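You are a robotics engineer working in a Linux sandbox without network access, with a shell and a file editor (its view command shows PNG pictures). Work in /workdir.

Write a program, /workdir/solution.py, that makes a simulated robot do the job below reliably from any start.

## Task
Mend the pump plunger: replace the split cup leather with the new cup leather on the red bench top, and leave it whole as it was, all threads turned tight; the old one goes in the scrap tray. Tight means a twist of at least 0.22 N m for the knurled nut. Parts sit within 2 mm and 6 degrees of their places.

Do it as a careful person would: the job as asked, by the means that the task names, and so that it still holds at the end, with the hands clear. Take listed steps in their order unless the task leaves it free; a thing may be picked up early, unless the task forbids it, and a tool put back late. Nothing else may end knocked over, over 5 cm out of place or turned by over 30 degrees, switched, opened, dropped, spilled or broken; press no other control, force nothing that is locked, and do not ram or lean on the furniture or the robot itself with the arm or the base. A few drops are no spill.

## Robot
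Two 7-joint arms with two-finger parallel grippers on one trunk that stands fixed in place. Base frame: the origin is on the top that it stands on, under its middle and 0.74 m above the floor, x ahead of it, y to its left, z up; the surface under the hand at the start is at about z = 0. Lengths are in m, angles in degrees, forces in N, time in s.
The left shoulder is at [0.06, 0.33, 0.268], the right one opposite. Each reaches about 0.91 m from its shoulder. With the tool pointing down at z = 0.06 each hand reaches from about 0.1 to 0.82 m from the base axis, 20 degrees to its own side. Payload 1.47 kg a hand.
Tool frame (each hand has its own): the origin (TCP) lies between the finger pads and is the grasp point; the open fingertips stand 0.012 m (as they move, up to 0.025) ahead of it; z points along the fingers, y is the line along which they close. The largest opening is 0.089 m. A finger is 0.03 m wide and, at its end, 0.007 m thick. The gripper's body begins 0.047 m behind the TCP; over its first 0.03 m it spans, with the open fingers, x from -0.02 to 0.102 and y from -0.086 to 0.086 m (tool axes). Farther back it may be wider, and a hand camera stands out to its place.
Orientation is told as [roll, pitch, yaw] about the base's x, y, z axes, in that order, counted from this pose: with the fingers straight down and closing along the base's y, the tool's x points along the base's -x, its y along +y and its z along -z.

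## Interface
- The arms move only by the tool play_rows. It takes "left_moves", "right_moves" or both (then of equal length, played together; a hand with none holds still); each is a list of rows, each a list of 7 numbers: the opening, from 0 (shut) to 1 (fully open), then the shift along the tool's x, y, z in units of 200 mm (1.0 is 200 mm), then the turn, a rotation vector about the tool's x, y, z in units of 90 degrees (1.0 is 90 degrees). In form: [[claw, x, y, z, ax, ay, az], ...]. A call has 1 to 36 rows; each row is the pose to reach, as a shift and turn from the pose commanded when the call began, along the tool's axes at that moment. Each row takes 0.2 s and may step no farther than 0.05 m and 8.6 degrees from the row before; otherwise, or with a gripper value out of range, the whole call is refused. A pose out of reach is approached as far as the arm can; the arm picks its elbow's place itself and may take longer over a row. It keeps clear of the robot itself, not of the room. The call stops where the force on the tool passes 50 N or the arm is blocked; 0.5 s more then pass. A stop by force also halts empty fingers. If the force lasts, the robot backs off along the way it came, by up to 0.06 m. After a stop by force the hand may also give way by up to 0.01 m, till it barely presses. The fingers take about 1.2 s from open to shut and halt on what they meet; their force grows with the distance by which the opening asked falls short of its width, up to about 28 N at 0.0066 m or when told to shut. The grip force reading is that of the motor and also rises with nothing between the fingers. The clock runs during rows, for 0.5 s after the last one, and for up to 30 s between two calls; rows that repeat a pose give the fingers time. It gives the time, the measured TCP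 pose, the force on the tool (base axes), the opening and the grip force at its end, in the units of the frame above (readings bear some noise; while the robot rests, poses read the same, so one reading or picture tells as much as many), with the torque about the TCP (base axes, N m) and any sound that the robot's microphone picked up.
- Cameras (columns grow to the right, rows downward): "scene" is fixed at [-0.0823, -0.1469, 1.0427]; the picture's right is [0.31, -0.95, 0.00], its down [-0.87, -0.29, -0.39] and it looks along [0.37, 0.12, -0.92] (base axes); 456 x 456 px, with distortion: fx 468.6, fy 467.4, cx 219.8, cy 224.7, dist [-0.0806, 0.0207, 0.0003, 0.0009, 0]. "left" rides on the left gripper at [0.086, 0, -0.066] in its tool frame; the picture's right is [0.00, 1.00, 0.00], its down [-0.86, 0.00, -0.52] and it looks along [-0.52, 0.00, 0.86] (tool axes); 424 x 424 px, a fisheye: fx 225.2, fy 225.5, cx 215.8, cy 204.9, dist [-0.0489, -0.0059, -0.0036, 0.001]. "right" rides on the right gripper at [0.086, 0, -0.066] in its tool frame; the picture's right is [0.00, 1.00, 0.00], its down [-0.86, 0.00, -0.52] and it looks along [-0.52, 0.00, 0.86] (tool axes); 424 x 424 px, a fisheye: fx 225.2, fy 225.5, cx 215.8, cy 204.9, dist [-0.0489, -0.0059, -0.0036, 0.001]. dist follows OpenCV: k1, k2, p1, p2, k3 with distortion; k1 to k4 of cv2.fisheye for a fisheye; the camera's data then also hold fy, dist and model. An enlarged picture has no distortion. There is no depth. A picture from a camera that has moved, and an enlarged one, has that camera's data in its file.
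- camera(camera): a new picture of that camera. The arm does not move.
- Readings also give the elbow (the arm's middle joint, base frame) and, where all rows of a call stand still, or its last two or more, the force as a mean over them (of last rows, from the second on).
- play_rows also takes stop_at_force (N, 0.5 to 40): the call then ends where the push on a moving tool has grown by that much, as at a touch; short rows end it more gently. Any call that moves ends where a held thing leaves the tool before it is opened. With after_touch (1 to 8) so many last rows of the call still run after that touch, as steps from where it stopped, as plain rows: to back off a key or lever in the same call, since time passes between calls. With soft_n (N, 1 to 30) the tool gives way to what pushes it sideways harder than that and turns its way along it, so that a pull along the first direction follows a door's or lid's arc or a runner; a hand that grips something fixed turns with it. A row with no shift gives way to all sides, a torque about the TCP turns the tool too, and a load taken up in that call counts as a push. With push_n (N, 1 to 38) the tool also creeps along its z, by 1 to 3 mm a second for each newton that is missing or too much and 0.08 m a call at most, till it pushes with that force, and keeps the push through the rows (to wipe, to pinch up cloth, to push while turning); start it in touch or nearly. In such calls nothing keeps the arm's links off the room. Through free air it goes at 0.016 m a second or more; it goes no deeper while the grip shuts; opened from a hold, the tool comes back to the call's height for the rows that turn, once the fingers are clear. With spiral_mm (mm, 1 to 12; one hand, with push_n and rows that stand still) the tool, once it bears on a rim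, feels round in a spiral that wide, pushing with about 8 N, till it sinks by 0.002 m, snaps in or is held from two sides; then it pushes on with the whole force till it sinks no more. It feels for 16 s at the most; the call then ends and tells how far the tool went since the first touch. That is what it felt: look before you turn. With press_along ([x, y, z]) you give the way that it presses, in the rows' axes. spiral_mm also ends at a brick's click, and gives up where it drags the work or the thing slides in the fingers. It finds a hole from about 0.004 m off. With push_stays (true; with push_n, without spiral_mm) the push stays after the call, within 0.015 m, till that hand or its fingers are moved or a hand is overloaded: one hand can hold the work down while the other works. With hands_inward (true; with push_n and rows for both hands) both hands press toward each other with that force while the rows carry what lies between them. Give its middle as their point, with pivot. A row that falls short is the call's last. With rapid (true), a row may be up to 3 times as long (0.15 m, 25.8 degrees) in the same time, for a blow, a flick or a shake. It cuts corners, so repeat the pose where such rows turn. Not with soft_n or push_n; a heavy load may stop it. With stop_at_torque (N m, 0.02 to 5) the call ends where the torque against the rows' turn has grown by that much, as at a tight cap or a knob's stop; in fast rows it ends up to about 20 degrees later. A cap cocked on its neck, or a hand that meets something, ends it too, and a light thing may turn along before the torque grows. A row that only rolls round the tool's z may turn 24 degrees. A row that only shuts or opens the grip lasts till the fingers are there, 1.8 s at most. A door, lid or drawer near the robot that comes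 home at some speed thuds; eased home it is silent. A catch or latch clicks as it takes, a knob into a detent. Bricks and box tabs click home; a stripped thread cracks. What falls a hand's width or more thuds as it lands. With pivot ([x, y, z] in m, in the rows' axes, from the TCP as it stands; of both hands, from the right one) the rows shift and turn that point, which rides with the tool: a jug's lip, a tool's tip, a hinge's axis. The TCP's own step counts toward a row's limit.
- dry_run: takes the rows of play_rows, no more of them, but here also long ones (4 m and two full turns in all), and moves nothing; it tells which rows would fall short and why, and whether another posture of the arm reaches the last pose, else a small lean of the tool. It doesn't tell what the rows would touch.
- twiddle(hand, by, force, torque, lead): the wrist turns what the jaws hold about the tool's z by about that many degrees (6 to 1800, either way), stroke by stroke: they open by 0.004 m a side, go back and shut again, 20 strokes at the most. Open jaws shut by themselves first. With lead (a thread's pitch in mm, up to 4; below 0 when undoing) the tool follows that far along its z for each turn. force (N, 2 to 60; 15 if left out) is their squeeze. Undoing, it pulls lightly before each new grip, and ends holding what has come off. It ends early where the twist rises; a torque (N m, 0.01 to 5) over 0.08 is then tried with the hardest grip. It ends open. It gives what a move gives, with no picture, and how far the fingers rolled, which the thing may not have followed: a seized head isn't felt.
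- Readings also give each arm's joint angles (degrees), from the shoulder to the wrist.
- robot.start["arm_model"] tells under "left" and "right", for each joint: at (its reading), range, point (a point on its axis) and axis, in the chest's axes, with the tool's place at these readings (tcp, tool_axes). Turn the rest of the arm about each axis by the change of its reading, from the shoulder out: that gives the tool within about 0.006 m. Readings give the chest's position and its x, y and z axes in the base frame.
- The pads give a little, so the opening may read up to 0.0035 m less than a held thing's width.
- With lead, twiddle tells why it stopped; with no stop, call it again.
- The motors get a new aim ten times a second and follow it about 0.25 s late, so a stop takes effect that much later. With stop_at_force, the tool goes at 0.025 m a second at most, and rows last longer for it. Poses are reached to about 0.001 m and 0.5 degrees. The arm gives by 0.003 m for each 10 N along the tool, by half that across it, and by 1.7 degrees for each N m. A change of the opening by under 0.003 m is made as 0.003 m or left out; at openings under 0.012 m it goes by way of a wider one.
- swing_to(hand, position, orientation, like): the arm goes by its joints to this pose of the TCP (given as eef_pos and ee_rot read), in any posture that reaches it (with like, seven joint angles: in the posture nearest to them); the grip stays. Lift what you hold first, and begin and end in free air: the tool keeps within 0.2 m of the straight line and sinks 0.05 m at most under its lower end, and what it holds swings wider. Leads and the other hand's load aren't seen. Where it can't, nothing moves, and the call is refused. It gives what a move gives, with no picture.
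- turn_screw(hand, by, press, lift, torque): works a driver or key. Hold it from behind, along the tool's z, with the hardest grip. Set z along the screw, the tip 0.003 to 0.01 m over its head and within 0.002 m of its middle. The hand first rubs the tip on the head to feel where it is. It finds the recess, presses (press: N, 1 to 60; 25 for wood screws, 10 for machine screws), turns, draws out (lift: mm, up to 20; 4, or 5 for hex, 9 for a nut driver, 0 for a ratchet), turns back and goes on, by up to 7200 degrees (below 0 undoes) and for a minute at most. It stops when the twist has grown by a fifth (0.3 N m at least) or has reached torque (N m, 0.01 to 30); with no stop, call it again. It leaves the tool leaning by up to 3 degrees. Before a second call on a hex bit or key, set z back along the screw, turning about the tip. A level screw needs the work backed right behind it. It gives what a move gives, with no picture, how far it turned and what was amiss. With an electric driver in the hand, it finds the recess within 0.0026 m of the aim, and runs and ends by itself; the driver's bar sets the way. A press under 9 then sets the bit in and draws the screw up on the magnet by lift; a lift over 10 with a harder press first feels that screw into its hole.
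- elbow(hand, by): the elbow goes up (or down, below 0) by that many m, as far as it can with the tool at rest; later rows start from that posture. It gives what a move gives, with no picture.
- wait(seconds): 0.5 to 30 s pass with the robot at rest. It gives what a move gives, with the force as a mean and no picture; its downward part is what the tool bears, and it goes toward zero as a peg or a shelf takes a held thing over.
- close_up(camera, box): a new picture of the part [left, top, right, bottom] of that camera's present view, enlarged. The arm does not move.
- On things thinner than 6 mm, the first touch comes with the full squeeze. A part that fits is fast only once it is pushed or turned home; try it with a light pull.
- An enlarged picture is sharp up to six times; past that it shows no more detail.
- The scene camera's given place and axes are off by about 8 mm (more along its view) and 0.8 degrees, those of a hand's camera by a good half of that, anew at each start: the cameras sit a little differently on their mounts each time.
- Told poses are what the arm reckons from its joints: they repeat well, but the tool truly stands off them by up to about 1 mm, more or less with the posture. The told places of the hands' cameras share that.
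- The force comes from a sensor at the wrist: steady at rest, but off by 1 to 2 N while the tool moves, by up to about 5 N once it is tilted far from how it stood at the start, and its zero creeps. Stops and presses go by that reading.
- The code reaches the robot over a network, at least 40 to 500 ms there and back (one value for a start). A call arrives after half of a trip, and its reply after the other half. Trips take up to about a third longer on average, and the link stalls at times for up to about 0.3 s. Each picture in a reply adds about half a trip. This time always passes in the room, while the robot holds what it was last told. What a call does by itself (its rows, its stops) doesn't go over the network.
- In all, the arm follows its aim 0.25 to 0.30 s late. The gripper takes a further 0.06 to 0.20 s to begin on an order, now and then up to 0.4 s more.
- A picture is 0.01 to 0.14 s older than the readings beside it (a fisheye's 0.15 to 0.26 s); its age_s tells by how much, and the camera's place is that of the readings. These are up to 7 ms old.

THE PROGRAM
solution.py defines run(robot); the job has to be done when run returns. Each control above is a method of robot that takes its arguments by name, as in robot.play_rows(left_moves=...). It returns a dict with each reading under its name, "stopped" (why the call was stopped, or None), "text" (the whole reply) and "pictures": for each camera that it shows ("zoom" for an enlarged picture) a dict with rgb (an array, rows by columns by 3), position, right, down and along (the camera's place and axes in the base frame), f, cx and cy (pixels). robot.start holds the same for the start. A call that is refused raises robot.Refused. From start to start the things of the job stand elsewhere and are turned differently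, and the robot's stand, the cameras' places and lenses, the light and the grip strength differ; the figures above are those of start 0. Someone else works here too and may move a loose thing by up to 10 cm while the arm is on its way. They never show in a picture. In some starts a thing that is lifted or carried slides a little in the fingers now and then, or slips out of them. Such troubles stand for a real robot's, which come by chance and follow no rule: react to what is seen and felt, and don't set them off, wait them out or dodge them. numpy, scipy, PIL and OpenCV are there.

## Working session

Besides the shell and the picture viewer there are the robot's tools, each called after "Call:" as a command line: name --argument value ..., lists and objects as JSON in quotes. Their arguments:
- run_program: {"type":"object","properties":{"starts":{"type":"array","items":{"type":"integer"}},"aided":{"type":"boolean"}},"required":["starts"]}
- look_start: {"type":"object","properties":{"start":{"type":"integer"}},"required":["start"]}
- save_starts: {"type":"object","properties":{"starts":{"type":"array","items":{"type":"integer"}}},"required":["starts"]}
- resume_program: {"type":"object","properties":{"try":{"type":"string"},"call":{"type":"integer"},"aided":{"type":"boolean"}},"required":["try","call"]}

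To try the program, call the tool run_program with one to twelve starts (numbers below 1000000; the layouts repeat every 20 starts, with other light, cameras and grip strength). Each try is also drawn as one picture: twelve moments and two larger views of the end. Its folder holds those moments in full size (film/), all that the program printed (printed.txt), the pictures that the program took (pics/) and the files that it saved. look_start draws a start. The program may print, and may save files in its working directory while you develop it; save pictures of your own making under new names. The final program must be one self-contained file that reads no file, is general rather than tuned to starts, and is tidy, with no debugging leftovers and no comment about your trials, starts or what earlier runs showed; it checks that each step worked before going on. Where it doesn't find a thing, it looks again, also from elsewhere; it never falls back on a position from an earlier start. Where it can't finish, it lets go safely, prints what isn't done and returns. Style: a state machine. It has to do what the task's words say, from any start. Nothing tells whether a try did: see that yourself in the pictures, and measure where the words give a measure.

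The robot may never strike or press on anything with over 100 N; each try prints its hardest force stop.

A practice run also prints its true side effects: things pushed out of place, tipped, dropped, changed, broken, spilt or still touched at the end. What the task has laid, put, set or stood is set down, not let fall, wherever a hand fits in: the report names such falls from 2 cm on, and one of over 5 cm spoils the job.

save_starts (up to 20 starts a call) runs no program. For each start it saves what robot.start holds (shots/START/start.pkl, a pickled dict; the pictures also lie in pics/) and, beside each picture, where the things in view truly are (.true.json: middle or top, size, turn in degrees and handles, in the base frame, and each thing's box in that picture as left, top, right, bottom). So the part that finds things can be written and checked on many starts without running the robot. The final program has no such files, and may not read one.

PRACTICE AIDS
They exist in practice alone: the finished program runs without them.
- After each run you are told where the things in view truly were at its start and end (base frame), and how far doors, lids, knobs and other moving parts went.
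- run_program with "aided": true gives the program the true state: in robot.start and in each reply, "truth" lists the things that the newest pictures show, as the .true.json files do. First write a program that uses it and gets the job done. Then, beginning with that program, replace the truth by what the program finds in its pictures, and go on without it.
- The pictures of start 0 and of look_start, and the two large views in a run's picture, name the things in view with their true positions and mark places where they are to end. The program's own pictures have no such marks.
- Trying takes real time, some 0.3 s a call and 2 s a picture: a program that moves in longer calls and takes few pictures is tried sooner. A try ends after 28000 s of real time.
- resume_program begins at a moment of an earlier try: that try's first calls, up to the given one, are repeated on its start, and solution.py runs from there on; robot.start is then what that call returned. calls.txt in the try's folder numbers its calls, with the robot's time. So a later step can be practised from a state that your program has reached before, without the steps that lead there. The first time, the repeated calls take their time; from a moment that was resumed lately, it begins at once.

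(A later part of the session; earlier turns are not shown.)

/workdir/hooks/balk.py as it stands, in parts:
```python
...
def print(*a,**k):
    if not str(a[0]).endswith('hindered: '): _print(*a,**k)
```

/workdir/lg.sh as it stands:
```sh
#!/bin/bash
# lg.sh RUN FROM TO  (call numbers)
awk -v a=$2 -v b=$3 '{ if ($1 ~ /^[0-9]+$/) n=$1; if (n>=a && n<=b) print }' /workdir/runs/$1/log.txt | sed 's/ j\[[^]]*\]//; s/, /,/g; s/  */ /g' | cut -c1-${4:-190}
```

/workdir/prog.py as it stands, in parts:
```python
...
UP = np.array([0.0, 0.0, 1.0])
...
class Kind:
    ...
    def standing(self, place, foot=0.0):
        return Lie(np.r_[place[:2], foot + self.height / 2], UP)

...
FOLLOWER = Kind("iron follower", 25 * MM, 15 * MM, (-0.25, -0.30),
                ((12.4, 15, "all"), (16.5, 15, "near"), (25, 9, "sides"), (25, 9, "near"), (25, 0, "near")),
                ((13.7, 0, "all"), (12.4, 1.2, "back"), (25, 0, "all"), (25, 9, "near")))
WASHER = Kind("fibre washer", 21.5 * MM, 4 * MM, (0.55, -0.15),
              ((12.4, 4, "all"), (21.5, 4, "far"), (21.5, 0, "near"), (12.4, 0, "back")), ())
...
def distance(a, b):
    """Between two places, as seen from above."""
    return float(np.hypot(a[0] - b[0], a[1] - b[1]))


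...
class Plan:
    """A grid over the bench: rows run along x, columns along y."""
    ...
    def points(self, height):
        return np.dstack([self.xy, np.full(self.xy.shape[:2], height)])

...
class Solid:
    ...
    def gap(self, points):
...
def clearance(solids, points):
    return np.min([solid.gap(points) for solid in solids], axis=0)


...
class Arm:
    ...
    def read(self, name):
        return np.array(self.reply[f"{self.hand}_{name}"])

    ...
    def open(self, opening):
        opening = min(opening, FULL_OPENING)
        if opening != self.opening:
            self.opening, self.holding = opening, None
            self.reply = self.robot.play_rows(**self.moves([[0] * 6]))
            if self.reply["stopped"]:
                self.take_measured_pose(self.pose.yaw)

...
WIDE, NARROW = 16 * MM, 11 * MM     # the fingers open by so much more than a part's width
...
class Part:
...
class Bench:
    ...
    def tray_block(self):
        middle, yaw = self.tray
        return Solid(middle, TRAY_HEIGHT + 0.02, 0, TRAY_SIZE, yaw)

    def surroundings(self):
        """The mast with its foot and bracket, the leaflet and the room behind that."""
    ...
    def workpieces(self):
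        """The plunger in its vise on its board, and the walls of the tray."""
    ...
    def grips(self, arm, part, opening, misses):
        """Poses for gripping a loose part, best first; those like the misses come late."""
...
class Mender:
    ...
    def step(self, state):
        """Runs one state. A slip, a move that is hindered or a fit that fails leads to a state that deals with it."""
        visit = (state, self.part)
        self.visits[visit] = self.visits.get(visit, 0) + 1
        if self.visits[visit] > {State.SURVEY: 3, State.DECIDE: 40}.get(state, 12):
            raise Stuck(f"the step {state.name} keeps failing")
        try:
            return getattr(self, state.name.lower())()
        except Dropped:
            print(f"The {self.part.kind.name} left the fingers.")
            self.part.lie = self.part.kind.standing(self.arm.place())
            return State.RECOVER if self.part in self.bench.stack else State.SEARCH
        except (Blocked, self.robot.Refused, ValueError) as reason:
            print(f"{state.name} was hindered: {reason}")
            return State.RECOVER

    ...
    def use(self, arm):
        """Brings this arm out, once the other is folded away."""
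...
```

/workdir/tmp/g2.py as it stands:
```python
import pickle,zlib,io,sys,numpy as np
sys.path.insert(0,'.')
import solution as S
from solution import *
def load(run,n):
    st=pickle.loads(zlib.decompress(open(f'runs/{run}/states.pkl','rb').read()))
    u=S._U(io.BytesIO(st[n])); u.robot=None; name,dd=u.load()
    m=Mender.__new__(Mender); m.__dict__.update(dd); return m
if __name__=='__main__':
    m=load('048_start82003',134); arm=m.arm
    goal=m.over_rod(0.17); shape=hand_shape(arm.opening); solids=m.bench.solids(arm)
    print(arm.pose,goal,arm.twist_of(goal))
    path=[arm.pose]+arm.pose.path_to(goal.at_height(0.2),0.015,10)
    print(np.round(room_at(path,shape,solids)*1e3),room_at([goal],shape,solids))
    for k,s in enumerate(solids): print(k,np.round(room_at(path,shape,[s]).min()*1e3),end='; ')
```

```bash
cd /workdir && grep -n -E "^[A-Z_]+ " runs/051_start83008/log.txt | tail -45 | cut -c1-120 | tr '\n' ';'; echo; ./lg.sh 051_start83008 395 450 210 | head -90
```

```text
297:FETCH cup leather @ 222;310:FIT cup leather @ 232;322:DECIDE cup leather @ 241;323:FETCH brass spacer @ 241;333:FIT brass spacer @ 248;345:DECIDE brass spacer @ 257;346:FETCH cup leather @ 257;356:FIT cup leather @ 264;367:DECIDE cup leather @ 272;368:FETCH iron follower @ 272;378:TURN_OVER iron follower @ 279;389:PARK iron follower @ 289;395:DECIDE iron follower @ 294;396:FETCH iron follower @ 294;409:FIT iron follower @ 304;420:DECIDE iron follower @ 312;421:FETCH fibre washer @ 312;431:FIT fibre washer @ 319;442:DECIDE fibre washer @ 327;443:FETCH knurled nut @ 327;453:SEARCH knurled nut @ 334;463:DECIDE knurled nut @ 341;464:FETCH knurled nut @ 341;474:FIT knurled nut @ 348;485:DROP knurled nut d 67 rel [205, 22, 20] T ([0.425, 0.072, 0.02], 90) @ 357;486:SEARCH knurled nut @ 357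;569:FETCH knurled nut @ 392;582:SEARCH knurled nut @ 402;619:FETCH knurled nut @ 417;625:SEARCH knurled nut @ 422;676:FETCH knurled nut @ 445;683:FETCH knurled nut @ 450;693:PARK knurled nut @ 457;701:PARK knurled nut @ 463;708:PARK knurled nut @ 468;715:PARK knurled nut @ 473;723:PARK knurled nut @ 479;730:PARK knurled nut @ 484;737:PARK knurled nut @ 489;744:PARK knurled nut @ 494;751:PARK knurled nut @ 499;758:PARK knurled nut @ 504;765:PARK knurled nut @ 509;772:PARK knurled nut @ 514;776:END real 1956;
 395 dry left hand would fall short: row 15,16,17,18,19,20,21,22 (row 15: the arm would meet the robot's body; s
 396 dry left hand would fall short: row 14,15,16,17,18,19,20,21 (row 14: the arm would meet the robot's body; s
 397 dry left hand would fall short: row 15,16,17,18,19,20,21,22 (row 15: the arm would meet the robot's body; s
 398 dry left hand would fall short: row 15,16,17,18,19,20,22 (row 15: the arm would meet the robot's body; short
 399 dry left hand would fall short: row 15,16,17,18,19,20,21,22 (row 15: the arm would meet the robot's body; s
 400 dry every row is in reach
 401 [694.4] l p[0.3806,0.0691,0.0735] r[0.0,40.0,-174.9] F[0.2,0.6,0.1] Mz-0.04 g0.0269 T[0.425,0.072,0.02] y-175 t90 E r0.0 t0.4 z0.1
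 402 close_up
 FIT loose knurled nut [439.6,74.1,6.3] t 89 az 95 exp [425.7,72.7,19.2] m 0.89 c 0.73
 FIT loose knurled nut [436.8,73.9,2.8] t 91 az -85 exp [425.7,72.7,19.2] m 0.63 c 0.82
SEARCH knurled nut @ 402
 403 [702.2] l p[0.38,0.0689,0.1998] r[0.0,40.0,-174.8] F[-0.1,0.1,-0.1] Mz0.01 g0.0269 T[0.425,0.072,0.02] y-175 t90 [20] E r-0.3 t-0.2 z-0.2
 404 [704.2] l p[0.3799,0.0685,0.1996] r[0.1,40.0,-175.3] F[0.2,0.1,0.2] Mz0.01 g0.0889 T[0.425,0.072,0.02] y-175 t90 
 405 dry every row is in reach
 406 [707.2] l p[0.4262,0.0724,0.2001] r[0.1,0.0,-115.1] F[0.3,0.2,0.0] Mz0.01 g0.0889 T[0.425,0.072,0.02] y-175 t90 E r0.6 t0.1 z0.1
 407 camera
 408 close_up
 FIT level knurled nut [422.8,68.0,8.0] t 0 az 117 exp [422.0,72.0,8.0] m 0.23 c 0.68
 FIT level knurled nut [422.1,69.9,8.0] t 180 az 55 exp [422.0,72.0,8.0] m 0.25 c 0.75
 409 close_up
 FIT level knurled nut [195.0,42.7,8.0] t 0 az 11 exp [190.0,44.0,8.0] m 0.32 c 0.3
 FIT level knurled nut [196.4,39.2,8.0] t 180 az 175 exp [190.0,44.0,8.0] m 0.39 c 0.21
 410 close_up
 FIT level knurled nut [600.8,-105.0,8.0] t 0 az 164 exp [606.0,-106.0,8.0] m 0.32 c 0.23
 FIT level knurled nut [602.5,-112.0,8.0] t 180 az -39 exp [606.0,-106.0,8.0] m 0.18 c 0.24
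 411 close_up
 FIT loose knurled nut [425.6,73.1,19.3] t 90 az 96 exp [424.0,70.0,8.4] m 0.89 c 1.0
 FIT loose knurled nut [423.6,87.5,15.3] t 59 az -79 exp [425.7,90.4,23.9] m 0.83 c 0.23
 412 close_up
 FIT loose knurled nut [159.9,37.0,18.6] t 112 az 57 exp [173.0,41.1,27.6] m 0.54 c 0.29
 413 close_up
 FIT loose knurled nut [596.3,-110.1,12.4] t 122 az -122 exp [596.3,-113.1,9.9] m 0.57 c 0.38
 FIT loose knurled nut [590.0,-35.9,-44.7] t 102 az -15 exp [589.2,-33.2,-37.3] m 0.55 c 0.6
 FIT loose knurled nut [587.2,-99.5,29.5] t 63 az 61 exp [590.0,-106.2,21.3] m 0.55 c 0.31
 FIT loose knurled nut [604.5,-108.2,16.3] t 59 az 171 exp [605.7,-112.0,13.9] m 0.6 c 0.39
 FIT loose knurled nut [587.9,-37.5,-37.9] t 82 az 167 exp [588.5,-37.4,-35.0] m 0.56 c 0.59
 414 close_up
 FIT loose knurled nut [454.2,24.4,45.2] t 106 az -160 exp [454.1,15.5,30.9] m 0.78 c 0.49
 FIT loose knurled nut [468.1,12.5,20.8] t 117 az -1 exp [467.6,17.1,30.1] m 0.87 c 0.45
 FIT loose knurled nut [425.3,72.4,16.7] t 90 az 96 exp [423.8,70.1,9.1] m 0.81 c 0.99
 FIT loose knurled nut [466.9,19.9,27.3] t 60 az 173 exp [466.8,20.5,28.2] m 0.81 c 0.46
 FIT loose knurled nut [453.8,16.7,35.5] t 76 az 22 exp [454.7,14.3,31.6] m 0.8 c 0.51
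 FIT loose knurled nut [423.4,87.0,14.0] t 60 az -79 exp [425.0,90.8,24.7] m 0.81 c 0.25
 415 dry every row is in reach
 416 [720.1] l p[0.426,0.0732,0.2003] r[0.1,0.1,165.0] F[0.2,0.2,0.0] Mz0.02 g0.0889 T[0.425,0.072,0.02] y-175 t90 E r0.2 t0.3 z0.3
 417 close_up
 FIT loose knurled nut [433.6,70.7,46.6] t 90 az 95 exp [425.6,73.1,19.3] m 0.59 c 0.96
FETCH knurled nut @ 417
 418 [722.6] l p[0.4257,0.0732,0.2003] r[0.1,0.1,165.0] F[0.0,0.1,0.2] Mz0.02 g0.0273 T[0.425,0.072,0.02] y-175 t90 
 419 dry every row is in reach
 420 [729.1] l p[0.4217,0.0697,0.1157] r[0.1,-0.1,5.2] F[0.2,0.6,0.3] Mz0.02 g0.0273 T[0.425,0.072,0.02] y-175 t90 E r-0.0 t0.1 z-0.4
 421 [730.0] elbow l p[0.4217,0.0697,0.1159] r[0.1,-0.1,5.2] F[0.1,0.1,0.2] Mz0.02 g0.0273 T[0.425,0.072,0.02] y-175 t90 ['left hand out of reach,approached as far as the arm can: row 1']
 422 close_up
SEARCH knurled nut @ 422
 423 [735.9] l p[0.4211,0.0693,0.2006] r[0.0,-0.2,5.2] F[0.1,0.2,-0.2] Mz0.02 g0.0273 T[0.425,0.072,0.02] y-175 t90 [20] E r-0.3 t-0.5 z0.6
 424 [737.6] l p[0.4213,0.069,0.1999] r[0.0,-0.2,5.2] F[0.1,0.0,-0.2] Mz0.01 g0.0889 T[0.425,0.072,0.02] y-175 t90 
 425 dry every row is in reach
 426 [742.3] l p[0.3675,0.1167,0.2004] r[-0.2,0.1,145.1] F[0.2,0.1,0.3] Mz0.02 g0.0889 T[0.425,0.072,0.02] y-175 t90 E r-0.5 t0.1 z0.4
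 427 camera
 428 close_up
 FIT level knurled nut [422.0,75.0,8.0] t 0 az 179 exp [422.0,76.0,8.0] m 0.21 c 0.49
 FIT level knurled nut [422.8,75.8,8.0] t 180 az -127 exp [422.0,76.0,8.0] m 0.23 c 0.49
 429 close_up
 FIT level knurled nut [252.6,-5.6,8.0] t 0 az -110 exp [258.0,-10.0,8.0] m 0.17 c 0.31
 FIT level knurled nut [262.5,-12.1,8.0] t 180 az 11 exp [258.0,-10.0,8.0] m 0.19 c 0.16
 430 close_up
 431 close_up
 432 close_up
 FIT loose knurled nut [455.7,19.1,32.7] t 55 az 16 exp [456.7,20.5,35.2] m 0.84 c 0.47
 FIT loose knurled nut [466.9,27.0,37.1] t 115 az 4 exp [465.3,27.3,34.5] m 0.83 c 0.44
 FIT loose knurled nut [467.1,26.3,38.0] t 59 az 177 exp [466.3,23.8,35.2] m 0.84 c 0.52
 FIT loose knurled nut [455.2,23.2,41.1] t 118 az -166 exp [456.6,22.0,34.9] m 0.79 c 0.46
 FIT loose knurled nut [418.5,67.8,-0.8] t 131 az -94 exp [419.0,69.1,9.0] m 0.54 c 0.76
 FIT loose knurled nut [418.0,77.1,11.4] t 131 az 103 exp [417.7,77.9,9.2] m 0.54 c 0.55
 433 dry every row is in reach
 434 [751.5] l p[0.4336,0.0702,0.2003] r[0.1,0.0,-114.8] F[-0.1,0.1,0.2] Mz0.02 g0.0889 T[0.425,0.072,0.02] y-175 t90 E r0.3 t-0.4 z0.3
 435 camera
 436 close_up
 FIT level knurled nut [427.2,71.2,8.0] t 0 az 49 exp [422.0,72.0,8.0] m 0.2 c 0.69
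 FIT level knurled nut [421.3,68.9,8.0] t 180 az 115 exp [422.0,72.0,8.0] m 0.27 c 0.68
 437 close_up
 FIT level knurled nut [193.4,44.0,8.0] t 0 az -47 exp [192.0,42.0,8.0] m 0.35 c 0.37
 FIT level knurled nut [191.0,41.3,8.0] t 180 az -9 exp [192.0,42.0,8.0] m 0.36 c 0.42
 438 close_up
 FIT level knurled nut [263.4,113.3,8.0] t 0 az -174 exp [260.0,112.0,8.0] m 0.23 c 0.12
 FIT level knurled nut [262.2,113.1,8.0] t 180 az -4 exp [260.0,112.0,8.0] m 0.29 c 0.12
 439 close_up
 FIT loose knurled nut [425.6,73.1,19.5] t 90 az 96 exp [423.5,69.9,8.4] m 0.88 c 0.97
 FIT loose knurled nut [423.4,87.4,15.3] t 61 az -79 exp [426.4,90.5,23.9] m 0.85 c 0.2
 440 close_up
```

```bash
cd /workdir && ./lg.sh 051_start83008 445 480 230 | grep -v "FIT l" | head -60; ls runs/051_start83008/pics | tail -5
```

```text
 445 close_up
FETCH knurled nut @ 445
 446 [767.1] l p[0.4257,0.073,0.1994] r[-0.2,0.2,165.0] F[-0.3,0.2,-0.3] Mz0.02 g0.0269 T[0.425,0.072,0.02] y-175 t90 
 447 dry every row is in reach
 448 [773.5] l p[0.4201,0.0702,0.1098] r[0.0,0.1,5.1] F[-0.1,0.4,0.1] Mz0.03 g0.0269 T[0.425,0.072,0.02] y-175 t90 E r-0.2 t0.4 z-0.2
 449 [774.4] elbow l p[0.42,0.0701,0.1098] r[0.0,0.1,5.1] F[-0.1,0.5,0.1] Mz0.03 g0.0269 T[0.425,0.072,0.02] y-175 t90 ['left hand out of reach,approached as far as the arm can: row 1']
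 450 close_up
FETCH knurled nut @ 450
 451 dry every row is in reach
 452 [778.0] l p[0.411,0.0713,0.1015] r[0.0,0.1,4.6] F[-0.3,0.2,0.3] Mz0.02 g0.0269 T[0.425,0.072,0.02] y-175 t90 E r-0.5 t0.0 z0.3
 453 [778.9] elbow l p[0.411,0.0712,0.1016] r[0.0,0.1,4.6] F[0.1,0.2,0.3] Mz0.02 g0.0269 T[0.425,0.072,0.02] y-175 t90 ['left hand out of reach,approached as far as the arm can: row 1']
 454 close_up
 455 [783.8] l p[0.413,0.0712,0.0457] r[0.0,0.2,4.6] F[-0.3,0.3,0.1] Mz0.03 g0.0269 T[0.425,0.072,0.02] y-175 t90 [6] E r-0.5 t-0.1 z-0.1
 456 [785.2] l p[0.4131,0.071,0.0452] r[0.0,0.2,4.6] F[-0.1,-0.2,0.1] Mz0.02 g0.0161 T[0.425,0.072,0.02] y-175 t90 
 457 [787.0] l p[0.413,0.0717,0.0657] r[0.0,0.2,4.6] F[0.0,0.3,-1.0] Mz0.01 g0.0161 T[0.425,0.073,0.04] y-175 t90 [15] E r-0.8 t0.3 z-0.1
PARK knurled nut @ 457
 458 dry every row is in reach
 459 [792.5] l p[0.3096,0.1632,0.0896] r[-0.2,0.0,146.3] F[0.1,0.2,-0.7] Mz0.02 g0.0161 T[0.3,0.17,0.063] y-34 t90 E r-0.2 t-0.4 z-0.1
 460 [793.6] elbow l p[0.3097,0.1632,0.0895] r[-0.2,0.0,146.2] F[0.2,0.4,-0.7] Mz0.01 g0.0161 T[0.3,0.17,0.063] y-34 t90 ['left hand out of reach,approached as far as the arm can: row 1']
 461 [796.3] l p[0.3101,0.163,0.0459] r[-0.2,0.0,146.2] F[-0.3,0.4,0.8] Mz0.02 g0.0161 T[0.3,0.17,0.019] y-34 t90 [4] STOP 11 E r0.4 t-0.3 z0.0
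 462 [797.5] l p[0.3099,0.1638,0.0903] r[-0.2,0.0,146.3] F[-0.1,0.2,-0.8] Mz0.01 g0.0161 T[0.3,0.17,0.064] y-34 t90 E r-0.2 t0.2 z0.6
 463 close_up
 FIT held knurled nut [300.3,171.5,76.3] t 89 az 55 exp [299.9,170.5,75.8] m 0.93 c 0.73
PARK knurled nut @ 463
 464 dry every row is in reach
 465 [802.2] l p[0.327,-0.0002,0.0886] r[0.1,0.1,129.0] F[-0.3,0.2,-0.9] Mz0.03 g0.0161 T[0.319,0.009,0.062] y-51 t90 E r0.1 t-0.0 z-0.6
 466 [804.9] l p[0.3267,-0.0001,0.0456] r[0.0,0.1,129.0] F[0.1,0.3,0.5] Mz0.03 g0.0161 T[0.319,0.009,0.019] y-51 t90 [4] STOP 11 E r-0.1 t-0.2 z0.0
 467 [806.1] l p[0.3271,0.0005,0.089] r[0.1,0.1,129.1] F[0.0,0.2,-0.8] Mz0.02 g0.0161 T[0.32,0.01,0.063] y-51 t90 E r-0.4 t0.5 z-0.2
 468 close_up
 FIT held knurled nut [319.9,9.9,74.8] t 89 az 38 exp [320.1,10.7,75.0] m 0.95 c 0.8
PARK knurled nut @ 468
 469 dry every row is in reach
 470 [809.5] l p[0.349,-0.0974,0.0895] r[0.0,-0.1,143.5] F[-0.1,0.2,-0.6] Mz0.03 g0.0161 T[0.339,-0.09,0.063] y-36 t90 E r-0.0 t-0.4 z0.2
 471 [812.1] l p[0.3497,-0.0973,0.0458] r[0.0,-0.1,143.5] F[0.1,0.1,0.3] Mz0.03 g0.0161 T[0.34,-0.09,0.019] y-36 t90 [4] STOP 11 E r0.3 t0.2 z0.0
 472 [813.3] l p[0.3492,-0.0966,0.0891] r[0.1,0.0,144.0] F[0.2,0.1,-0.8] Mz0.02 g0.0161 T[0.339,-0.09,0.063] y-36 t90 E r-0.6 t0.2 z-0.2
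 473 close_up
 FIT held knurled nut [340.5,-89.0,74.8] t 90 az 52 exp [339.8,-89.3,74.9] m 0.89 c 0.86
PARK knurled nut @ 473
 474 dry every row is in reach
 475 [818.7] l p[0.3427,0.2395,0.089] r[0.2,0.0,114.2] F[0.0,0.2,-0.5] Mz0.03 g0.0161 T[0.338,0.25,0.063] y-65 t90 E r-1.1 t0.0 z-0.3
 476 [819.8] elbow l p[0.3428,0.2394,0.089] r[0.2,-0.1,114.2] F[0.0,0.4,-0.7] Mz0.02 g0.0161 T[0.338,0.25,0.063] y-65 t90 ['left hand out of reach,approached as far as the arm can: row 1']
 477 [822.5] l p[0.344,0.239,0.0457] r[0.2,0.0,114.2] F[0.0,0.0,0.6] Mz0.03 g0.0161 T[0.339,0.25,0.019] y-65 t90 [4] STOP 11 E r0.3 t-0.1 z0.0
 478 [823.6] l p[0.3437,0.2395,0.0892] r[0.0,0.2,114.2] F[-0.2,0.2,-0.8] Mz0.02 g0.0161 T[0.339,0.25,0.063] y-66 t90 E r-0.1 t0.3 z-0.1
 479 close_up
 FIT held knurled nut [340.0,250.2,74.8] t 90 az 22 exp [340.0,250.4,74.9] m 0.91 c 0.76
PARK knurled nut @ 479
 480 dry every row is in reach
559_zoom.png
564_zoom.json
564_zoom.png
569_zoom.json
569_zoom.png
```

```bash
cd /workdir && sed -n 140,484p src/a_vision.py
```

```text
# ---------------------------------------------------------------- pictures

CAMERA_PLACE = np.array([0.086, 0.0, -0.066])


class View:
    """A picture of a hand camera; mount corrects the camera's place on the tool."""

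    def __init__(self, picture, tcp, tool_axes, mount, bench_hue=None):
        self.picture, self.tcp, self.tool_axes = picture, tcp, tool_axes
        self.remount(mount)
        self.rod = None
        self.bench_hue = bench_hue
        if bench_hue is None:
            bench = self.colours(Plan((0.25, 0), (0.17, 0.4), 8 * MM).points(0))
            self.bench_hue = np.nanmedian(-np.diff(bench), axis=(0, 1))

    def remount(self, mount):
        told, tool = self.picture, self.tool_axes
        turn = tool @ Rotation.from_rotvec(mount[3:], degrees=True).as_matrix() @ tool.T
        self.position = self.tcp + tool @ (CAMERA_PLACE + mount[:3] * MM)
        self.axes = np.array([told["right"], told["down"], told["along"]]) @ turn.T

    def project(self, points):
        lens = self.picture
        x, y, z = np.moveaxis((points - self.position) @ self.axes.T, -1, 0)
        if lens.get("model") == "fisheye":
            off_axis = np.hypot(x, y) + 1e-9
            angle = np.minimum(np.arctan2(off_axis, z), 1.3)
            scale = angle * np.polyval([*lens["dist"][::-1], 1], angle ** 2) / off_axis
        else:
            scale = 1 / np.maximum(z, 1e-3)
        return np.stack([lens["cx"] + lens["f"] * x * scale,
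                         lens["cy"] + lens.get("fy", lens["f"]) * y * scale], -1)

    def colours(self, points):
        """The logarithm of the colour at these places; NaN where the picture has none."""
        image = cv2.GaussianBlur(self.picture["rgb"].astype(np.float32), (0, 0), 0.6)
        image[image.max(-1) < 8] = np.nan
        pixels = self.project(points).astype(np.float32)
        return np.log(4 + cv2.remap(image, pixels, None, cv2.INTER_LINEAR, borderValue=(np.nan,) * 3))

    def hues(self, points):
        """log(R/G) and log(G/B) at these places, less those of the bench; 0 where unseen."""
        return np.nan_to_num(-np.diff(self.colours(points)) - self.bench_hue)

    def shows(self, points):
        """For each point: whether the rod, if its place is known, leaves it in sight."""
        if self.rod is None:
            return np.ones(points.shape[:-1], bool)
        sight, to_rod = points - self.position, self.rod - self.position[:2]
        under_top = np.maximum((ROD_TOP - self.position[2]) / sight[..., 2], 0)
        share = np.clip(sight[..., :2] @ to_rod / (sight[..., :2] ** 2).sum(-1), under_top, 1)
        return (under_top >= 1) | (np.linalg.norm(share[..., None] * sight[..., :2] - to_rod, axis=-1) > ROD_RADIUS)

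    def rays(self, pixels):
        """For an enlarged picture: the lines of sight of these pixels."""
        lens = self.picture
        slopes = (pixels - (lens["cx"], lens["cy"])) / (lens["f"], lens.get("fy", lens["f"]))
        return unit(slopes @ self.axes[:2] + self.axes[2])


class Plan:
    """A grid over the bench: rows run along x, columns along y."""

    def __init__(self, centre, half_size, cell):
        self.cell = cell
        self.xy = np.stack(np.meshgrid(*[np.arange(c - h, c + h, cell) for c, h in zip(centre, half_size)],
                                       indexing="ij"), -1)

    def points(self, height):
        return np.dstack([self.xy, np.full(self.xy.shape[:2], height)])

    def offsets(self, reach):
        """The x and y of each cell of a filter kernel."""
        steps = np.arange(-int(reach / self.cell), int(reach / self.cell) + 1) * self.cell
        return np.meshgrid(steps, steps, indexing="ij")

    def peak(self, scores):
        index = np.unravel_index(np.argmax(scores), scores.shape)
        return float(scores[index]), self.xy[index]


def mean_over(values, region):
    """For each cell, the mean of the values under a kernel-shaped region round it."""
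    return cv2.filter2D(np.float32(values), -1, np.float32(region / region.sum()), borderType=cv2.BORDER_CONSTANT)


def edge_field(image, blur):
    """For each pixel the doubled direction of its edge, as a complex number of size up to 1."""
    down, right = np.gradient(cv2.GaussianBlur(np.float32(image), (0, 0), blur), axis=(0, 1))
    energy = (right ** 2 + down ** 2).sum(-1)
    return ((right + 1j * down) ** 2).sum(-1) / (energy + 5 * np.median(energy[energy > 0]))


# ---------------------------------------------------------------- finding things in wide pictures

def likeness(hues, kind):
    """How like the colour of such a part these hues are, from 0 to 1."""
    hue = np.array(kind.hue)
    along = hues @ hue / (hue @ hue)
    across = np.linalg.norm(hues - along[..., None] * hue, axis=-1) / np.linalg.norm(hue)
    return np.clip(1.5 * along, 0, 1) * np.clip(1.5 - 2 * across / np.maximum(along, 0.3), 0, 1)


def ring_scores(view, plan, kind, foot):
    """How much each cell looks like the middle of such a part, by its colour and its round edges."""
    points = plan.points(foot + kind.height)
    x, y = plan.offsets(kind.radius + 16 * MM)
    radius = np.hypot(x, y)
    alike = likeness(view.hues(points), kind)
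    face = mean_over(alike, (radius > 13 * MM) & (radius < kind.radius - 2 * MM))
    around = mean_over(alike, (radius > kind.radius + 6 * MM) & (radius < kind.radius + 16 * MM))
    field = edge_field(np.nan_to_num(view.colours(points)), 0.8)
    outward = np.exp(2j * np.arctan2(x, y))
    rims = sum(np.exp(-0.5 * ((radius - rim) / plan.cell) ** 2) for rim in (12 * MM, kind.radius - MM))
    kernel = outward * rims / rims.sum()
    roundness = sum(cv2.filter2D(np.float32(part(field)), -1, np.float32(part(kernel)))
                    for part in (np.real, np.imag))
    return np.clip(face - 0.6 * around, 0, 1) * np.clip(roundness, 0, 1)


def best_rectangle(plan, values, size, yaws, open_back=False):
    """The rectangle that best covers the high values and nothing more: score, middle and yaw."""
    margin = 0.025
    x, y = plan.offsets(np.hypot(*size) / 2 + 1.5 * margin)
    found = []
    for yaw in yaws:
        cos, sin = direction(yaw)
        u, v = x * cos + y * sin, y * cos - x * sin
        outside = np.maximum(abs(u) - size[0] / 2, abs(v) - size[1] / 2)
        border = (outside > 0) & (outside < margin) & ((u < 0) | (not open_back))
        found.append((*plan.peak(mean_over(values, outside <= 0) - mean_over(values, border)), yaw))
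    return max(found, key=lambda rectangle: rectangle[0])


def find_plunger(views):
    plan = Plan((0.3, 0), (0.27, 0.45), 1.5 * MM)
    blurred = [cv2.dilate(ring_scores(view, plan, NUT, NUT_TOP - NUT.height), np.ones((5, 5))) for view in views]
    score, place = plan.peak(cv2.GaussianBlur(np.mean(np.sqrt(blurred), axis=0), (0, 0), 2))
    return place if score > 0.25 else None


def find_tray(views, near=(0.3, 0), within=(0.35, 0.6)):
    """The tray's middle and the bearing of its long side."""
    plan = Plan(near, within, 3 * MM)
    hues = [view.hues(plan.points(0.7 * TRAY_HEIGHT)) for view in views]
    red = np.mean([np.clip((hue[..., 0] - 0.5 * hue[..., 1] - 0.1) / 0.15, 0, 1) for hue in hues], axis=0)
    score, place, yaw = best_rectangle(plan, red, TRAY_SIZE, range(0, 180, 3))
    return (place, yaw) if score > 0.6 else None


def find_leaflet(views, back):
    """The middle of the leaflet's foot and the bearing, roughly that of back, in which it leans."""
    plan, strip = Plan((0.47, 0), (0.31, 0.65), 5 * MM), 0.04
    paper = np.min([np.clip(-view.hues(plan.points(0))[..., 0] / 0.06 - 0.3, 0, 1) for view in views], axis=0)
    paper = cv2.morphologyEx(np.float32(paper), cv2.MORPH_CLOSE, np.ones((21, 21)))
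    score, place, yaw = best_rectangle(plan, paper, (strip, LEAFLET_WIDTH), back + np.arange(-40, 41, 2), True)
    return (place - direction(yaw) * strip / 2, yaw) if score > 0.3 else None


def loose_candidates(view, kind, allowed, count=3):
    """The likeliest places of such a part on the bench, where allowed(points) holds."""
    plan = Plan((0.27, 0), (0.4, 0.62), 2 * MM)
    scores = ring_scores(view, plan, kind, 0) * allowed(plan.points(kind.height))
    places = []
    for _ in range(count):
        score, place = plan.peak(scores)
        if score > 0.05:
            places.append(place)
        scores[np.linalg.norm(plan.xy - place, axis=-1) < 0.03] = 0
    return places


# ---------------------------------------------------------------- measuring parts in close-ups
# Here a pose is the six numbers of a Lie.

def outline(view, edges, pose):
    """The pixels of a part's edges and their normals, 0 where hidden, for one pose or an array of poses."""
    radius, height, angle = np.concatenate(
        [np.broadcast_arrays(r * MM, h * MM, np.radians(ARCS[arc])) for r, h, arc in edges], axis=1)[..., None]
    middle, axis = pose[..., None, :3] * MM, unit(pose[..., None, 3:])
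    side = unit(np.cross(axis, view.position - middle))
    front = np.cross(side, axis)
    points = middle + height * axis + radius * (np.cos(angle) * front + np.sin(angle) * side)
    pixels = view.project(points)
    tangents = unit(view.project(points + 1e-4 * (np.cos(angle) * side - np.sin(angle) * front)) - pixels)
    return pixels, tangents[..., ::-1] * (1, -1) * view.shows(points)[..., None]


def edge_template(normals):
    """What the edge field is multiplied by along an outline, so that a perfect match sums to 1."""
    doubled = (normals[..., 0] - 1j * normals[..., 1]) ** 2
    return doubled / np.maximum(abs(doubled).sum(-1, keepdims=True), 0.6 * doubled.shape[-1])


def edge_match(view, edges, poses, blur):
    """How well the picture's edges follow the outline, from 0 to 1, for each pose."""
    field = np.pad(edge_field(np.sqrt(view.picture["rgb"], dtype=np.float32), blur), 1)
    pixels, normals = outline(view, edges, poses)
    columns, rows = np.moveaxis(np.clip(np.rint(pixels).astype(int) + 1, 0, len(field) - 1), -1, 0)
    return (field[rows, columns] * edge_template(normals)).real.sum(-1)


def colour_match(view, kind, lie):
    """How like the part's colour the picture is within its outline, from 0 to 1."""
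    side = unit(np.cross(lie.axis, view.position - lie.middle))
    ring = direction(ARCS["all"]).T @ (side, np.cross(side, lie.axis))
    points = lie.middle + (kind.radius - 4 * MM) * ring
    return float(np.average(likeness(view.hues(points[None])[0], kind), weights=view.shows(points) + 1e-6))


def nearest_edges(view, edges, pose, reach):
    """For each pixel of the outline: the strongest edge across it, its normal and its weight."""
    image = cv2.GaussianBlur(np.sqrt(view.picture["rgb"], dtype=np.float32), (0, 0), 1.0)
    pixels, normals = outline(view, edges, pose)
    steps = np.arange(-reach - 1, reach + 1.01, 0.2)
    lines = (pixels[:, None, None] + steps[:, None, None] * normals[:, None, None]
             + np.arange(-3, 4, 1.5)[:, None] * (normals[:, ::-1] * (1, -1))[:, None, None])
    profile = np.stack([map_coordinates(image[..., k], [lines[..., 1], lines[..., 0]], order=1, mode="nearest")
                        for k in range(3)], -1).mean(2)
    strength = np.linalg.norm(profile[:, 6:] - profile[:, :-6], axis=-1)
    steps = steps[3:-3]
    peaks = (strength >= np.roll(strength, 1, 1)) & (strength >= np.roll(strength, -1, 1))
    peaks[:, [0, -1]] = False
    rating = peaks * np.sqrt(strength) * np.exp(-0.5 * (steps / reach) ** 2)
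    best = rating.argmax(1)
    inside = ((pixels > 4) & (pixels < len(image) - 4)).all(1)
    weight = inside * np.clip(rating.max(1) / 0.6, 0, 1)
    return pixels + steps[best, None] * normals, normals, weight


def edge_errors(view, edges, pose, seen):
    pixels, normals, weight = seen
    return weight * ((outline(view, edges, pose)[0] - pixels) * normals).sum(1)


def soften(errors, scale):
    """Errors reshaped so that their squares count for little far beyond the scale."""
    return np.sign(errors) * scale * np.sqrt(np.log1p((errors / scale) ** 2))


def fit_part(view, kind, lie, spread, shifts=(), tilts=()):
    """Measures a part that lies about so. Gives its lie and how well that matches the picture.

    Each of the shifts and tilts is a direction and the steps along it that are tried first."""
    edges, expected = kind.edges(view, lie), lie.numbers
    changes = [[step * np.r_[way, 0, 0, 0] for step in steps] for way, steps in shifts]
    changes += [[step * np.r_[0, 0, 0, way] for step in steps] for way, steps in tilts]
    candidates = expected + np.array(list(product(*changes))).sum(1)
    pose = candidates[np.argmax(edge_match(view, edges, candidates, 2.0))]
    for reach in (5, 3, 2):
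        seen = nearest_edges(view, edges, pose, reach)
        pose = least_squares(
            lambda p: np.r_[soften(edge_errors(view, edges, p, seen), reach / 4), (p - expected) / spread],
            pose, max_nfev=12).x
    return Lie.of(pose), float(edge_match(view, edges, pose, 1.2))


def fit_level(view, kind, lie, within, depth=0):
    """Measures a level part, known to so many mm sideways and along the line of sight."""
    steps, depths = np.arange(-within, within + 0.1), np.linspace(-depth, depth, 1 + 2 * (depth // 3))
    return fit_part(view, kind, lie, (30, 30, 0.2 + depth, 0.2, 0.2, 0.2),
                    (((1, 0, 0), steps), ((0, 1, 0), steps), (unit(lie.middle - view.position), depths)))


def fit_loose(view, kind, lie, within):
    """Measures a part whose place is known to so many mm, and its tilt roughly."""
    steps, sight = np.arange(-within, within + 0.1), unit(lie.middle - view.position)
    across = unit(np.cross(sight, lie.axis))
    return fit_part(view, kind, lie, (20, 20, 20, 10, 10, 10),
                    ((across, steps), (np.cross(sight, across), steps), (sight, (-6, 0, 6))),
                    ((across, (-6, 0, 6)), (np.cross(across, lie.axis), (-6, 0, 6))))


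def fit_held(view, kind, lie):
    """Measures the part in the fingers, which may have slid or turned between them."""
    outward, closing, ahead = view.tool_axes.T
    return fit_part(view, kind, lie, (5, 5, 5, 2, 2, 2),
                    ((outward, range(-8, 9)), (closing, (-1, 0, 1)), (ahead, range(-11, 23))),
                    ((outward, range(-12, 13, 4)),))


def best_of(fits):
    """Of pairs of a lie and its match, the one that matches best."""
    return max(fits, key=lambda fit: fit[1])


def unlike(fits, count):
    """Of pairs of a lie and its match, the best few that differ from each other."""
    kept = []
    for lie, match in sorted(fits, key=lambda fit: -fit[1]):
        if len(kept) < count and all(np.linalg.norm(lie.middle - other.middle) > 0.025 or lie.axis @ other.axis < 0.93
                                     for other, _ in kept):
            kept.append((lie, match))
    return kept


def sweep(view, kind, places, count=6):
    """The likeliest lies of a part anywhere in a close-up, at any tilt and as far off as one of the places."""
    image = np.sqrt(view.picture["rgb"], dtype=np.float32)[::2, ::2] / 2
    image += np.sqrt(view.picture["rgb"], dtype=np.float32)[1::2, 1::2] / 2
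    size, padded = len(image), len(image) + 44
    spectrum = fft2(np.complex64(edge_field(image, 1.0)), (padded, padded))
    rays = view.rays(2 * np.stack(np.meshgrid(np.arange(size), np.arange(size)), -1) + 0.5)
    alike = np.float32(likeness(view.hues(view.position + rays), kind))
    ups = np.linspace(-1, 1, 420)
    axes = np.c_[np.sqrt(1 - ups ** 2)[:, None] * direction(137.5 * np.arange(len(ups))).T, ups]
    found = []
    for place in places:
        away = np.linalg.norm(place - view.position)
        sight = (place - view.position) / away
        colour = cv2.GaussianBlur(alike, (0, 0), 0.3 * kind.radius / away * view.picture["f"])
        weight = np.clip(0.4 + 2 * colour, 0, 1)
        for axis in axes[(axes @ sight < -0.3) | (axes @ sight > (0.3 if kind.under_edges else 1))]:
            lie = Lie(place, axis)
            pixels, normals = outline(view, kind.edges(view, lie), lie.numbers)
            columns, rows = np.rint((pixels - view.project(place)) / 2).astype(int).T % padded
            template = np.zeros((padded, padded), np.complex64)
            np.add.at(template, (rows, columns), edge_template(normals).conj())
            scores = weight * ifft2(spectrum * fft2(template).conj()).real[:size, :size]
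            ray = rays[np.unravel_index(scores.argmax(), scores.shape)]
            turn = Rotation.from_rotvec(np.cross(sight, ray))
            found.append((Lie(view.position + away * ray, turn.apply(axis)), scores.max()))
    return [lie for lie, _ in unlike(found, count)]


def calibrate(sightings, rod):
    """From close-ups of the nut, each with the edges seen in it: the camera's mount, the rod's place
    and the typical error in pixels."""
    expected, spread = np.r_[np.zeros(6), rod / MM], np.array([5, 5, 5, 0.5, 0.5, 0.5, 5, 5])

    def errors(values):
        nut = NUT.standing(values[6:] * MM, NUT_TOP - NUT.height)
        for view, _ in sightings:
            view.remount(values[:6])
        return np.concatenate([edge_errors(view, NUT.edges(view, nut), nut.numbers, seen) for view, seen in sightings])

    unknowns = expected
    for scale in (100, 3, 1):
        unknowns = least_squares(
            lambda values: np.r_[0.3 * soften(errors(values), scale), (values - expected) / spread],
            unknowns, max_nfev=15).x
    return unknowns[:6], unknowns[6:] * MM, float(np.median(abs(errors(unknowns))))
```

```bash
cd /workdir && for r in runs/029_* runs/03[0-5]_* runs/041_*; do grep -H "left the fingers" $r/printed.txt; done | sed 's/runs\///; s/\/printed.txt:The//; s/ left the fingers.//' | tr '\n' ';'; echo; ls -d runs/029_* runs/03[0-5]_* runs/041_* | wc -l; nproc; cat natslips.py | head -30
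```

```text
029_start2003 iron follower;029_start2003 fibre washer;029_start2004 cup leather;029_start2005 iron follower;030_start2013 fibre washer;030_start2014 iron follower;031_start3250 knurled nut;032_start41049 fibre washer;032_start41071 cup leather;032_start41071 brass spacer;032_start41094 iron follower;033_start50037 knurled nut;033_start50076 iron follower;034_start60000 iron follower;041_start90117 iron follower;041_start90138 brass spacer;
96
2
import glob,pickle,re,numpy as np,sys
n=0;runs=0
for r in sorted(glob.glob('runs/0*')):
    try: L=open(r+'/log.txt').read().split('\n')
    except Exception: continue
    if not any(l.startswith('PARK') for l in L): continue
    runs+=1
    rod=None;st=''
    for i,l in enumerate(L):
        m=re.search(r'CAL \[.*?\] \[ *([-\d.]+) +([-\d.]+)',l)
        if m: rod=np.array([float(m[1]),float(m[2])])
        if re.match('[A-Z_]+ ',l) and not l.startswith('DROP'): st=l.split('@')[0]
        if ('left the tool' in l or 'held thing' in l) and rod is not None:
            p=np.array(eval(re.search(r' p(\[.*?\])',l)[1]))*1e3
            T=[re.search(r'T(\[.*?\]) y\S+ t(\d+)',x) for x in L[i:i+6]]; T=[t for t in T if t]
            t=T[min(3,len(T)-1)] if T else None
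            print(r[5:],st,'hand d',round(np.hypot(*(p[:2]-rod))),'z',round(p[2]),'-> moved',t and round(np.hypot(*(np.array(eval(t[1]))[:2]*1e3-p[:2]))),'z',t and eval(t[1])[2],'t',t and t[2]); n+=1
print(n,'slips in',runs,'runs')
```

```bash
cd /workdir && python natslips.py 2>&1 | tail -50 | cut -c1-120; cat > tmp/g3.py <<'E'
import sys,glob; sys.path.insert(0,'tmp')
from g2 import *
import matplotlib; matplotlib.use('Agg'); import matplotlib.pyplot as plt
runs=sorted(glob.glob('runs/051_*'))
fig,ax=plt.subplots(2,5,figsize=(20,10))
for a,r in zip(ax.ravel(),runs):
    st=pickle.loads(zlib.decompress(open(r+'/states.pkl','rb').read()))
    n=sorted(st)[3]; m=load(r[5:],n); b=m.bench; b.loose=[]; b.stack=b.stack[:4]
    pts=Plan(b.rod,(0.2,0.2),0.025).points(0).reshape(-1,3)
    res={}
    for kind,mark in ((WASHER,'o'),(FOLLOWER,'x')):
        ok=[];P=[]
        for p in pts:
            lie=kind.standing(p)
            if clearance(b.surroundings()+b.workpieces(),p+0.002*UP)<kind.radius or b.tray_block().gap(p)<0 or min(distance(p,s) for s in b.shoulders)<0.085: continue
            part=Part(kind,0,lie); P.append(p)
            ok.append(any(b.grips(arm,part,part.width+NARROW,[]) for arm in m.arms))
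        ok=np.array(ok);P=np.array(P); res[kind.name]=(~ok).mean().round(3)
        a.plot(P[~ok,1],P[~ok,0],'r'+mark,mfc='none'); a.plot(P[:,1],P[:,0],'k.',ms=1)
    a.invert_xaxis(); a.set_aspect('equal'); a.set_title(r[-5:]); print(r,res,flush=True)
plt.tight_layout(); plt.savefig('tmp/ungrip.png',dpi=70)
E
time python tmp/g3.py
```

```text
039_start80014 PARK iron follower  hand d 131 z 169 -> moved 151 z 0.008 t 0
039_start80014 LIFT_OFF cup leather  hand d 3 z 127 -> moved 2 z 0.094 t 0
039_start80014 FIT iron follower  hand d 262 z 165 -> moved 2 z 0.008 t 0
039_start80014 FETCH knurled nut  hand d 130 z 56 -> moved 1 z 0.008 t 0
039_start80016 LIFT_OFF cup leather  hand d 2 z 127 -> moved 2 z 0.094 t 0
039_start80016 FETCH cup leather  hand d 254 z 45 -> moved 4 z 0.008 t 0
039_start80016 FETCH cup leather  hand d 171 z 53 -> moved 4 z 0.008 t 0
039_start80017 FETCH cup leather  hand d 162 z 40 -> moved 2 z 0.008 t 0
039_start80017 START_THREAD knurled nut  hand d 0 z 179 -> moved 1 z 0.137 t 0
039_start80019 START_THREAD knurled nut  hand d 0 z 180 -> moved 1 z 0.137 t 0
040_start80000 SCRAP split cup leather  hand d 199 z 112 -> moved 78 z 0.024 t 132
040_start80006 FETCH cup leather  hand d 201 z 40 -> moved 6 z 0.008 t 0
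040_start80008 LIFT_OFF split cup leather  hand d 2 z 97 -> moved 2 z 0.064 t 0
040_start80008 FIT brass spacer  hand d 272 z 138 -> moved 2 z 0.013 t 0
040_start80008 START_THREAD knurled nut  hand d 1 z 181 -> moved 0 z 0.137 t 0
040_start80008 FIT knurled nut  hand d 31 z 172 -> moved 54 z 0.008 t 0
040_start80011 PARK knurled nut  hand d 133 z 148 -> moved 3 z 0.008 t 0
040_start80011 PARK cup leather  hand d 1 z 170 -> moved 2 z 0.094 t 0
040_start80011 FIT cup leather  hand d 3 z 182 -> moved 106 z 0.008 t 0
040_start80011 START_THREAD knurled nut  hand d 0 z 181 -> moved 1 z 0.137 t 0
040_start80015 LIFT_OFF split cup leather  hand d 2 z 97 -> moved 2 z 0.064 t 0
040_start80015 FETCH cup leather  hand d 130 z 40 -> moved 130 z 0.064 t 0
040_start80018 LIFT_OFF cup leather  hand d 6 z 130 -> moved 6 z 0.094 t 0
040_start80018 PARK cup leather  hand d 244 z 80 -> moved 2 z 0.008 t 0
040_start80031 START_THREAD knurled nut  hand d 0 z 180 -> moved 0 z 0.137 t 0
044_start81017 PARK cup leather  hand d 156 z 68 -> moved 4 z 0.008 t 0
044_start81017 LIFT_OFF brass spacer  hand d 0 z 131 -> moved 0 z 0.085 t 0
044_start81017 PARK brass spacer  hand d 29 z 180 -> moved 30 z 0.085 t 0
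044_start81017 SCRAP split cup leather  hand d 155 z 130 -> moved 1 z 0.008 t 0
044_start81019 FIT brass spacer  hand d 284 z 148 -> moved 29 z 0.013 t 0
045_start81000 PARK knurled nut  hand d 51 z 170 -> moved 281 z 0.008 t 0
045_start81006 LIFT_OFF iron follower  hand d 0 z 147 -> moved 0 z 0.11 t 0
045_start81006 PARK iron follower  hand d 207 z 80 -> moved 7 z 0.008 t 0
045_start81006 FIT fibre washer  hand d 87 z 171 -> moved 17 z 0.002 t 0
045_start81015 PARK iron follower  hand d 107 z 170 -> moved 49 z 0.008 t 0
045_start81015 PARK iron follower  hand d 160 z 80 -> moved 18 z 0.008 t 0
045_start81015 FIT knurled nut  hand d 124 z 174 -> moved 2 z 0.008 t 0
048_start82000 TURN_OVER brass spacer  hand d 183 z 151 -> moved 24 z 0.013 t 180
048_start82005 FIT brass spacer  hand d 38 z 183 -> moved 126 z 0.013 t 180
048_start82009 PARK iron follower  hand d 37 z 170 -> moved 37 z 0.11 t 0
048_start82009 FIT iron follower  hand d 128 z 172 -> moved 2 z 0.008 t 0
048_start82012 FIT brass spacer  hand d 253 z 182 -> moved 34 z 0.013 t 0
048_start82012 FIT iron follower  hand d 200 z 141 -> moved 2 z 0.008 t 0
048_start82014 PARK knurled nut  hand d 109 z 169 -> moved 20 z 0.016 t 32
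048_start82016 LIFT_OFF brass spacer  hand d 0 z 134 -> moved 1 z 0.085 t 0
051_start82009 PARK iron follower  hand d 134 z 82 -> moved 1 z 0.008 t 0
051_start83006 LIFT_OFF brass spacer  hand d 1 z 155 -> moved 1 z 0.085 t 0
051_start83008 FIT cup leather  hand d 59 z 171 -> moved 160 z 0.008 t 180
051_start83008 FETCH knurled nut  hand d 101 z 47 -> moved 0 z 0.008 t 0
100 slips in 181 runsTraceback (most recent call last):
  File "/workdir/tmp/g3.py", line 3, in <module>
    import matplotlib; matplotlib.use('Agg'); import matplotlib.pyplot as plt
    ^^^^^^^^^^^^^^^^^
ModuleNotFoundError: No module named 'matplotlib'

real	0m0.865s
user	0m0.665s
sys	0m0.190s
```

```bash
cd /workdir && cat > tmp/g3.py <<'E'
import sys,glob; sys.path.insert(0,'tmp')
from g2 import *
runs=sorted(glob.glob('runs/051_*'))
img=np.full((2*420,5*420,3),255,np.uint8)
for k,r in enumerate(runs):
    st=pickle.loads(zlib.decompress(open(r+'/states.pkl','rb').read()))
    n=sorted(st)[3]; m=load(r[5:],n); b=m.bench; b.loose=[]; b.stack=b.stack[:4]
    pts=Plan(b.rod,(0.2,0.2),0.025).points(0).reshape(-1,3)
    res={}
    px=lambda p:(int(k%5*420+210-(p[1]-b.rod[1])*1e3),int(k//5*420+210-(p[0]-b.rod[0])*1e3))
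    for kind,col,rad in ((WASHER,(0,0,255),9),(FOLLOWER,(255,0,0),5)):
        ok=[]
        for p in pts:
            lie=kind.standing(p)
            if clearance(b.surroundings()+b.workpieces(),p+0.002*UP)<kind.radius or b.tray_block().gap(p)<0 or min(distance(p,s) for s in b.shoulders)<0.085: continue
            part=Part(kind,0,lie)
            ok.append(any(b.grips(arm,part,part.width+NARROW,[]) for arm in m.arms))
            cv2.circle(img,px(p),1,(0,0,0),-1)
            if not ok[-1]: cv2.circle(img,px(p),rad,col,2)
        res[kind.name]=(~np.array(ok)).mean().round(3)
    cv2.putText(img,r[-5:],px(b.rod+(0,0.04)),0,0.6,(0,0,0)); print(r,res,flush=True)
cv2.imwrite('tmp/ungrip.png',cv2.resize(img,None,fx=0.7,fy=0.7,interpolation=cv2.INTER_AREA))
E
time python tmp/g3.py
```

```text
runs/051_start82002 {'fibre washer': np.float64(0.0), 'iron follower': np.float64(0.0)}
runs/051_start82003 {'fibre washer': np.float64(0.018), 'iron follower': np.float64(0.02)}
runs/051_start82009 {'fibre washer': np.float64(0.0), 'iron follower': np.float64(0.0)}
runs/051_start82014 {'fibre washer': np.float64(0.0), 'iron follower': np.float64(0.0)}
runs/051_start82018 {'fibre washer': np.float64(0.0), 'iron follower': np.float64(0.0)}
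runs/051_start83001 {'fibre washer': np.float64(0.0), 'iron follower': np.float64(0.0)}
runs/051_start83004 {'fibre washer': np.float64(0.0), 'iron follower': np.float64(0.0)}
runs/051_start83006 {'fibre washer': np.float64(0.019), 'iron follower': np.float64(0.0)}
runs/051_start83008 {'fibre washer': np.float64(0.0), 'iron follower': np.float64(0.0)}
runs/051_start83013 {'fibre washer': np.float64(0.0), 'iron follower': np.float64(0.0)}
real	3m2.410s
user	3m1.059s
sys	0m0.450s
```

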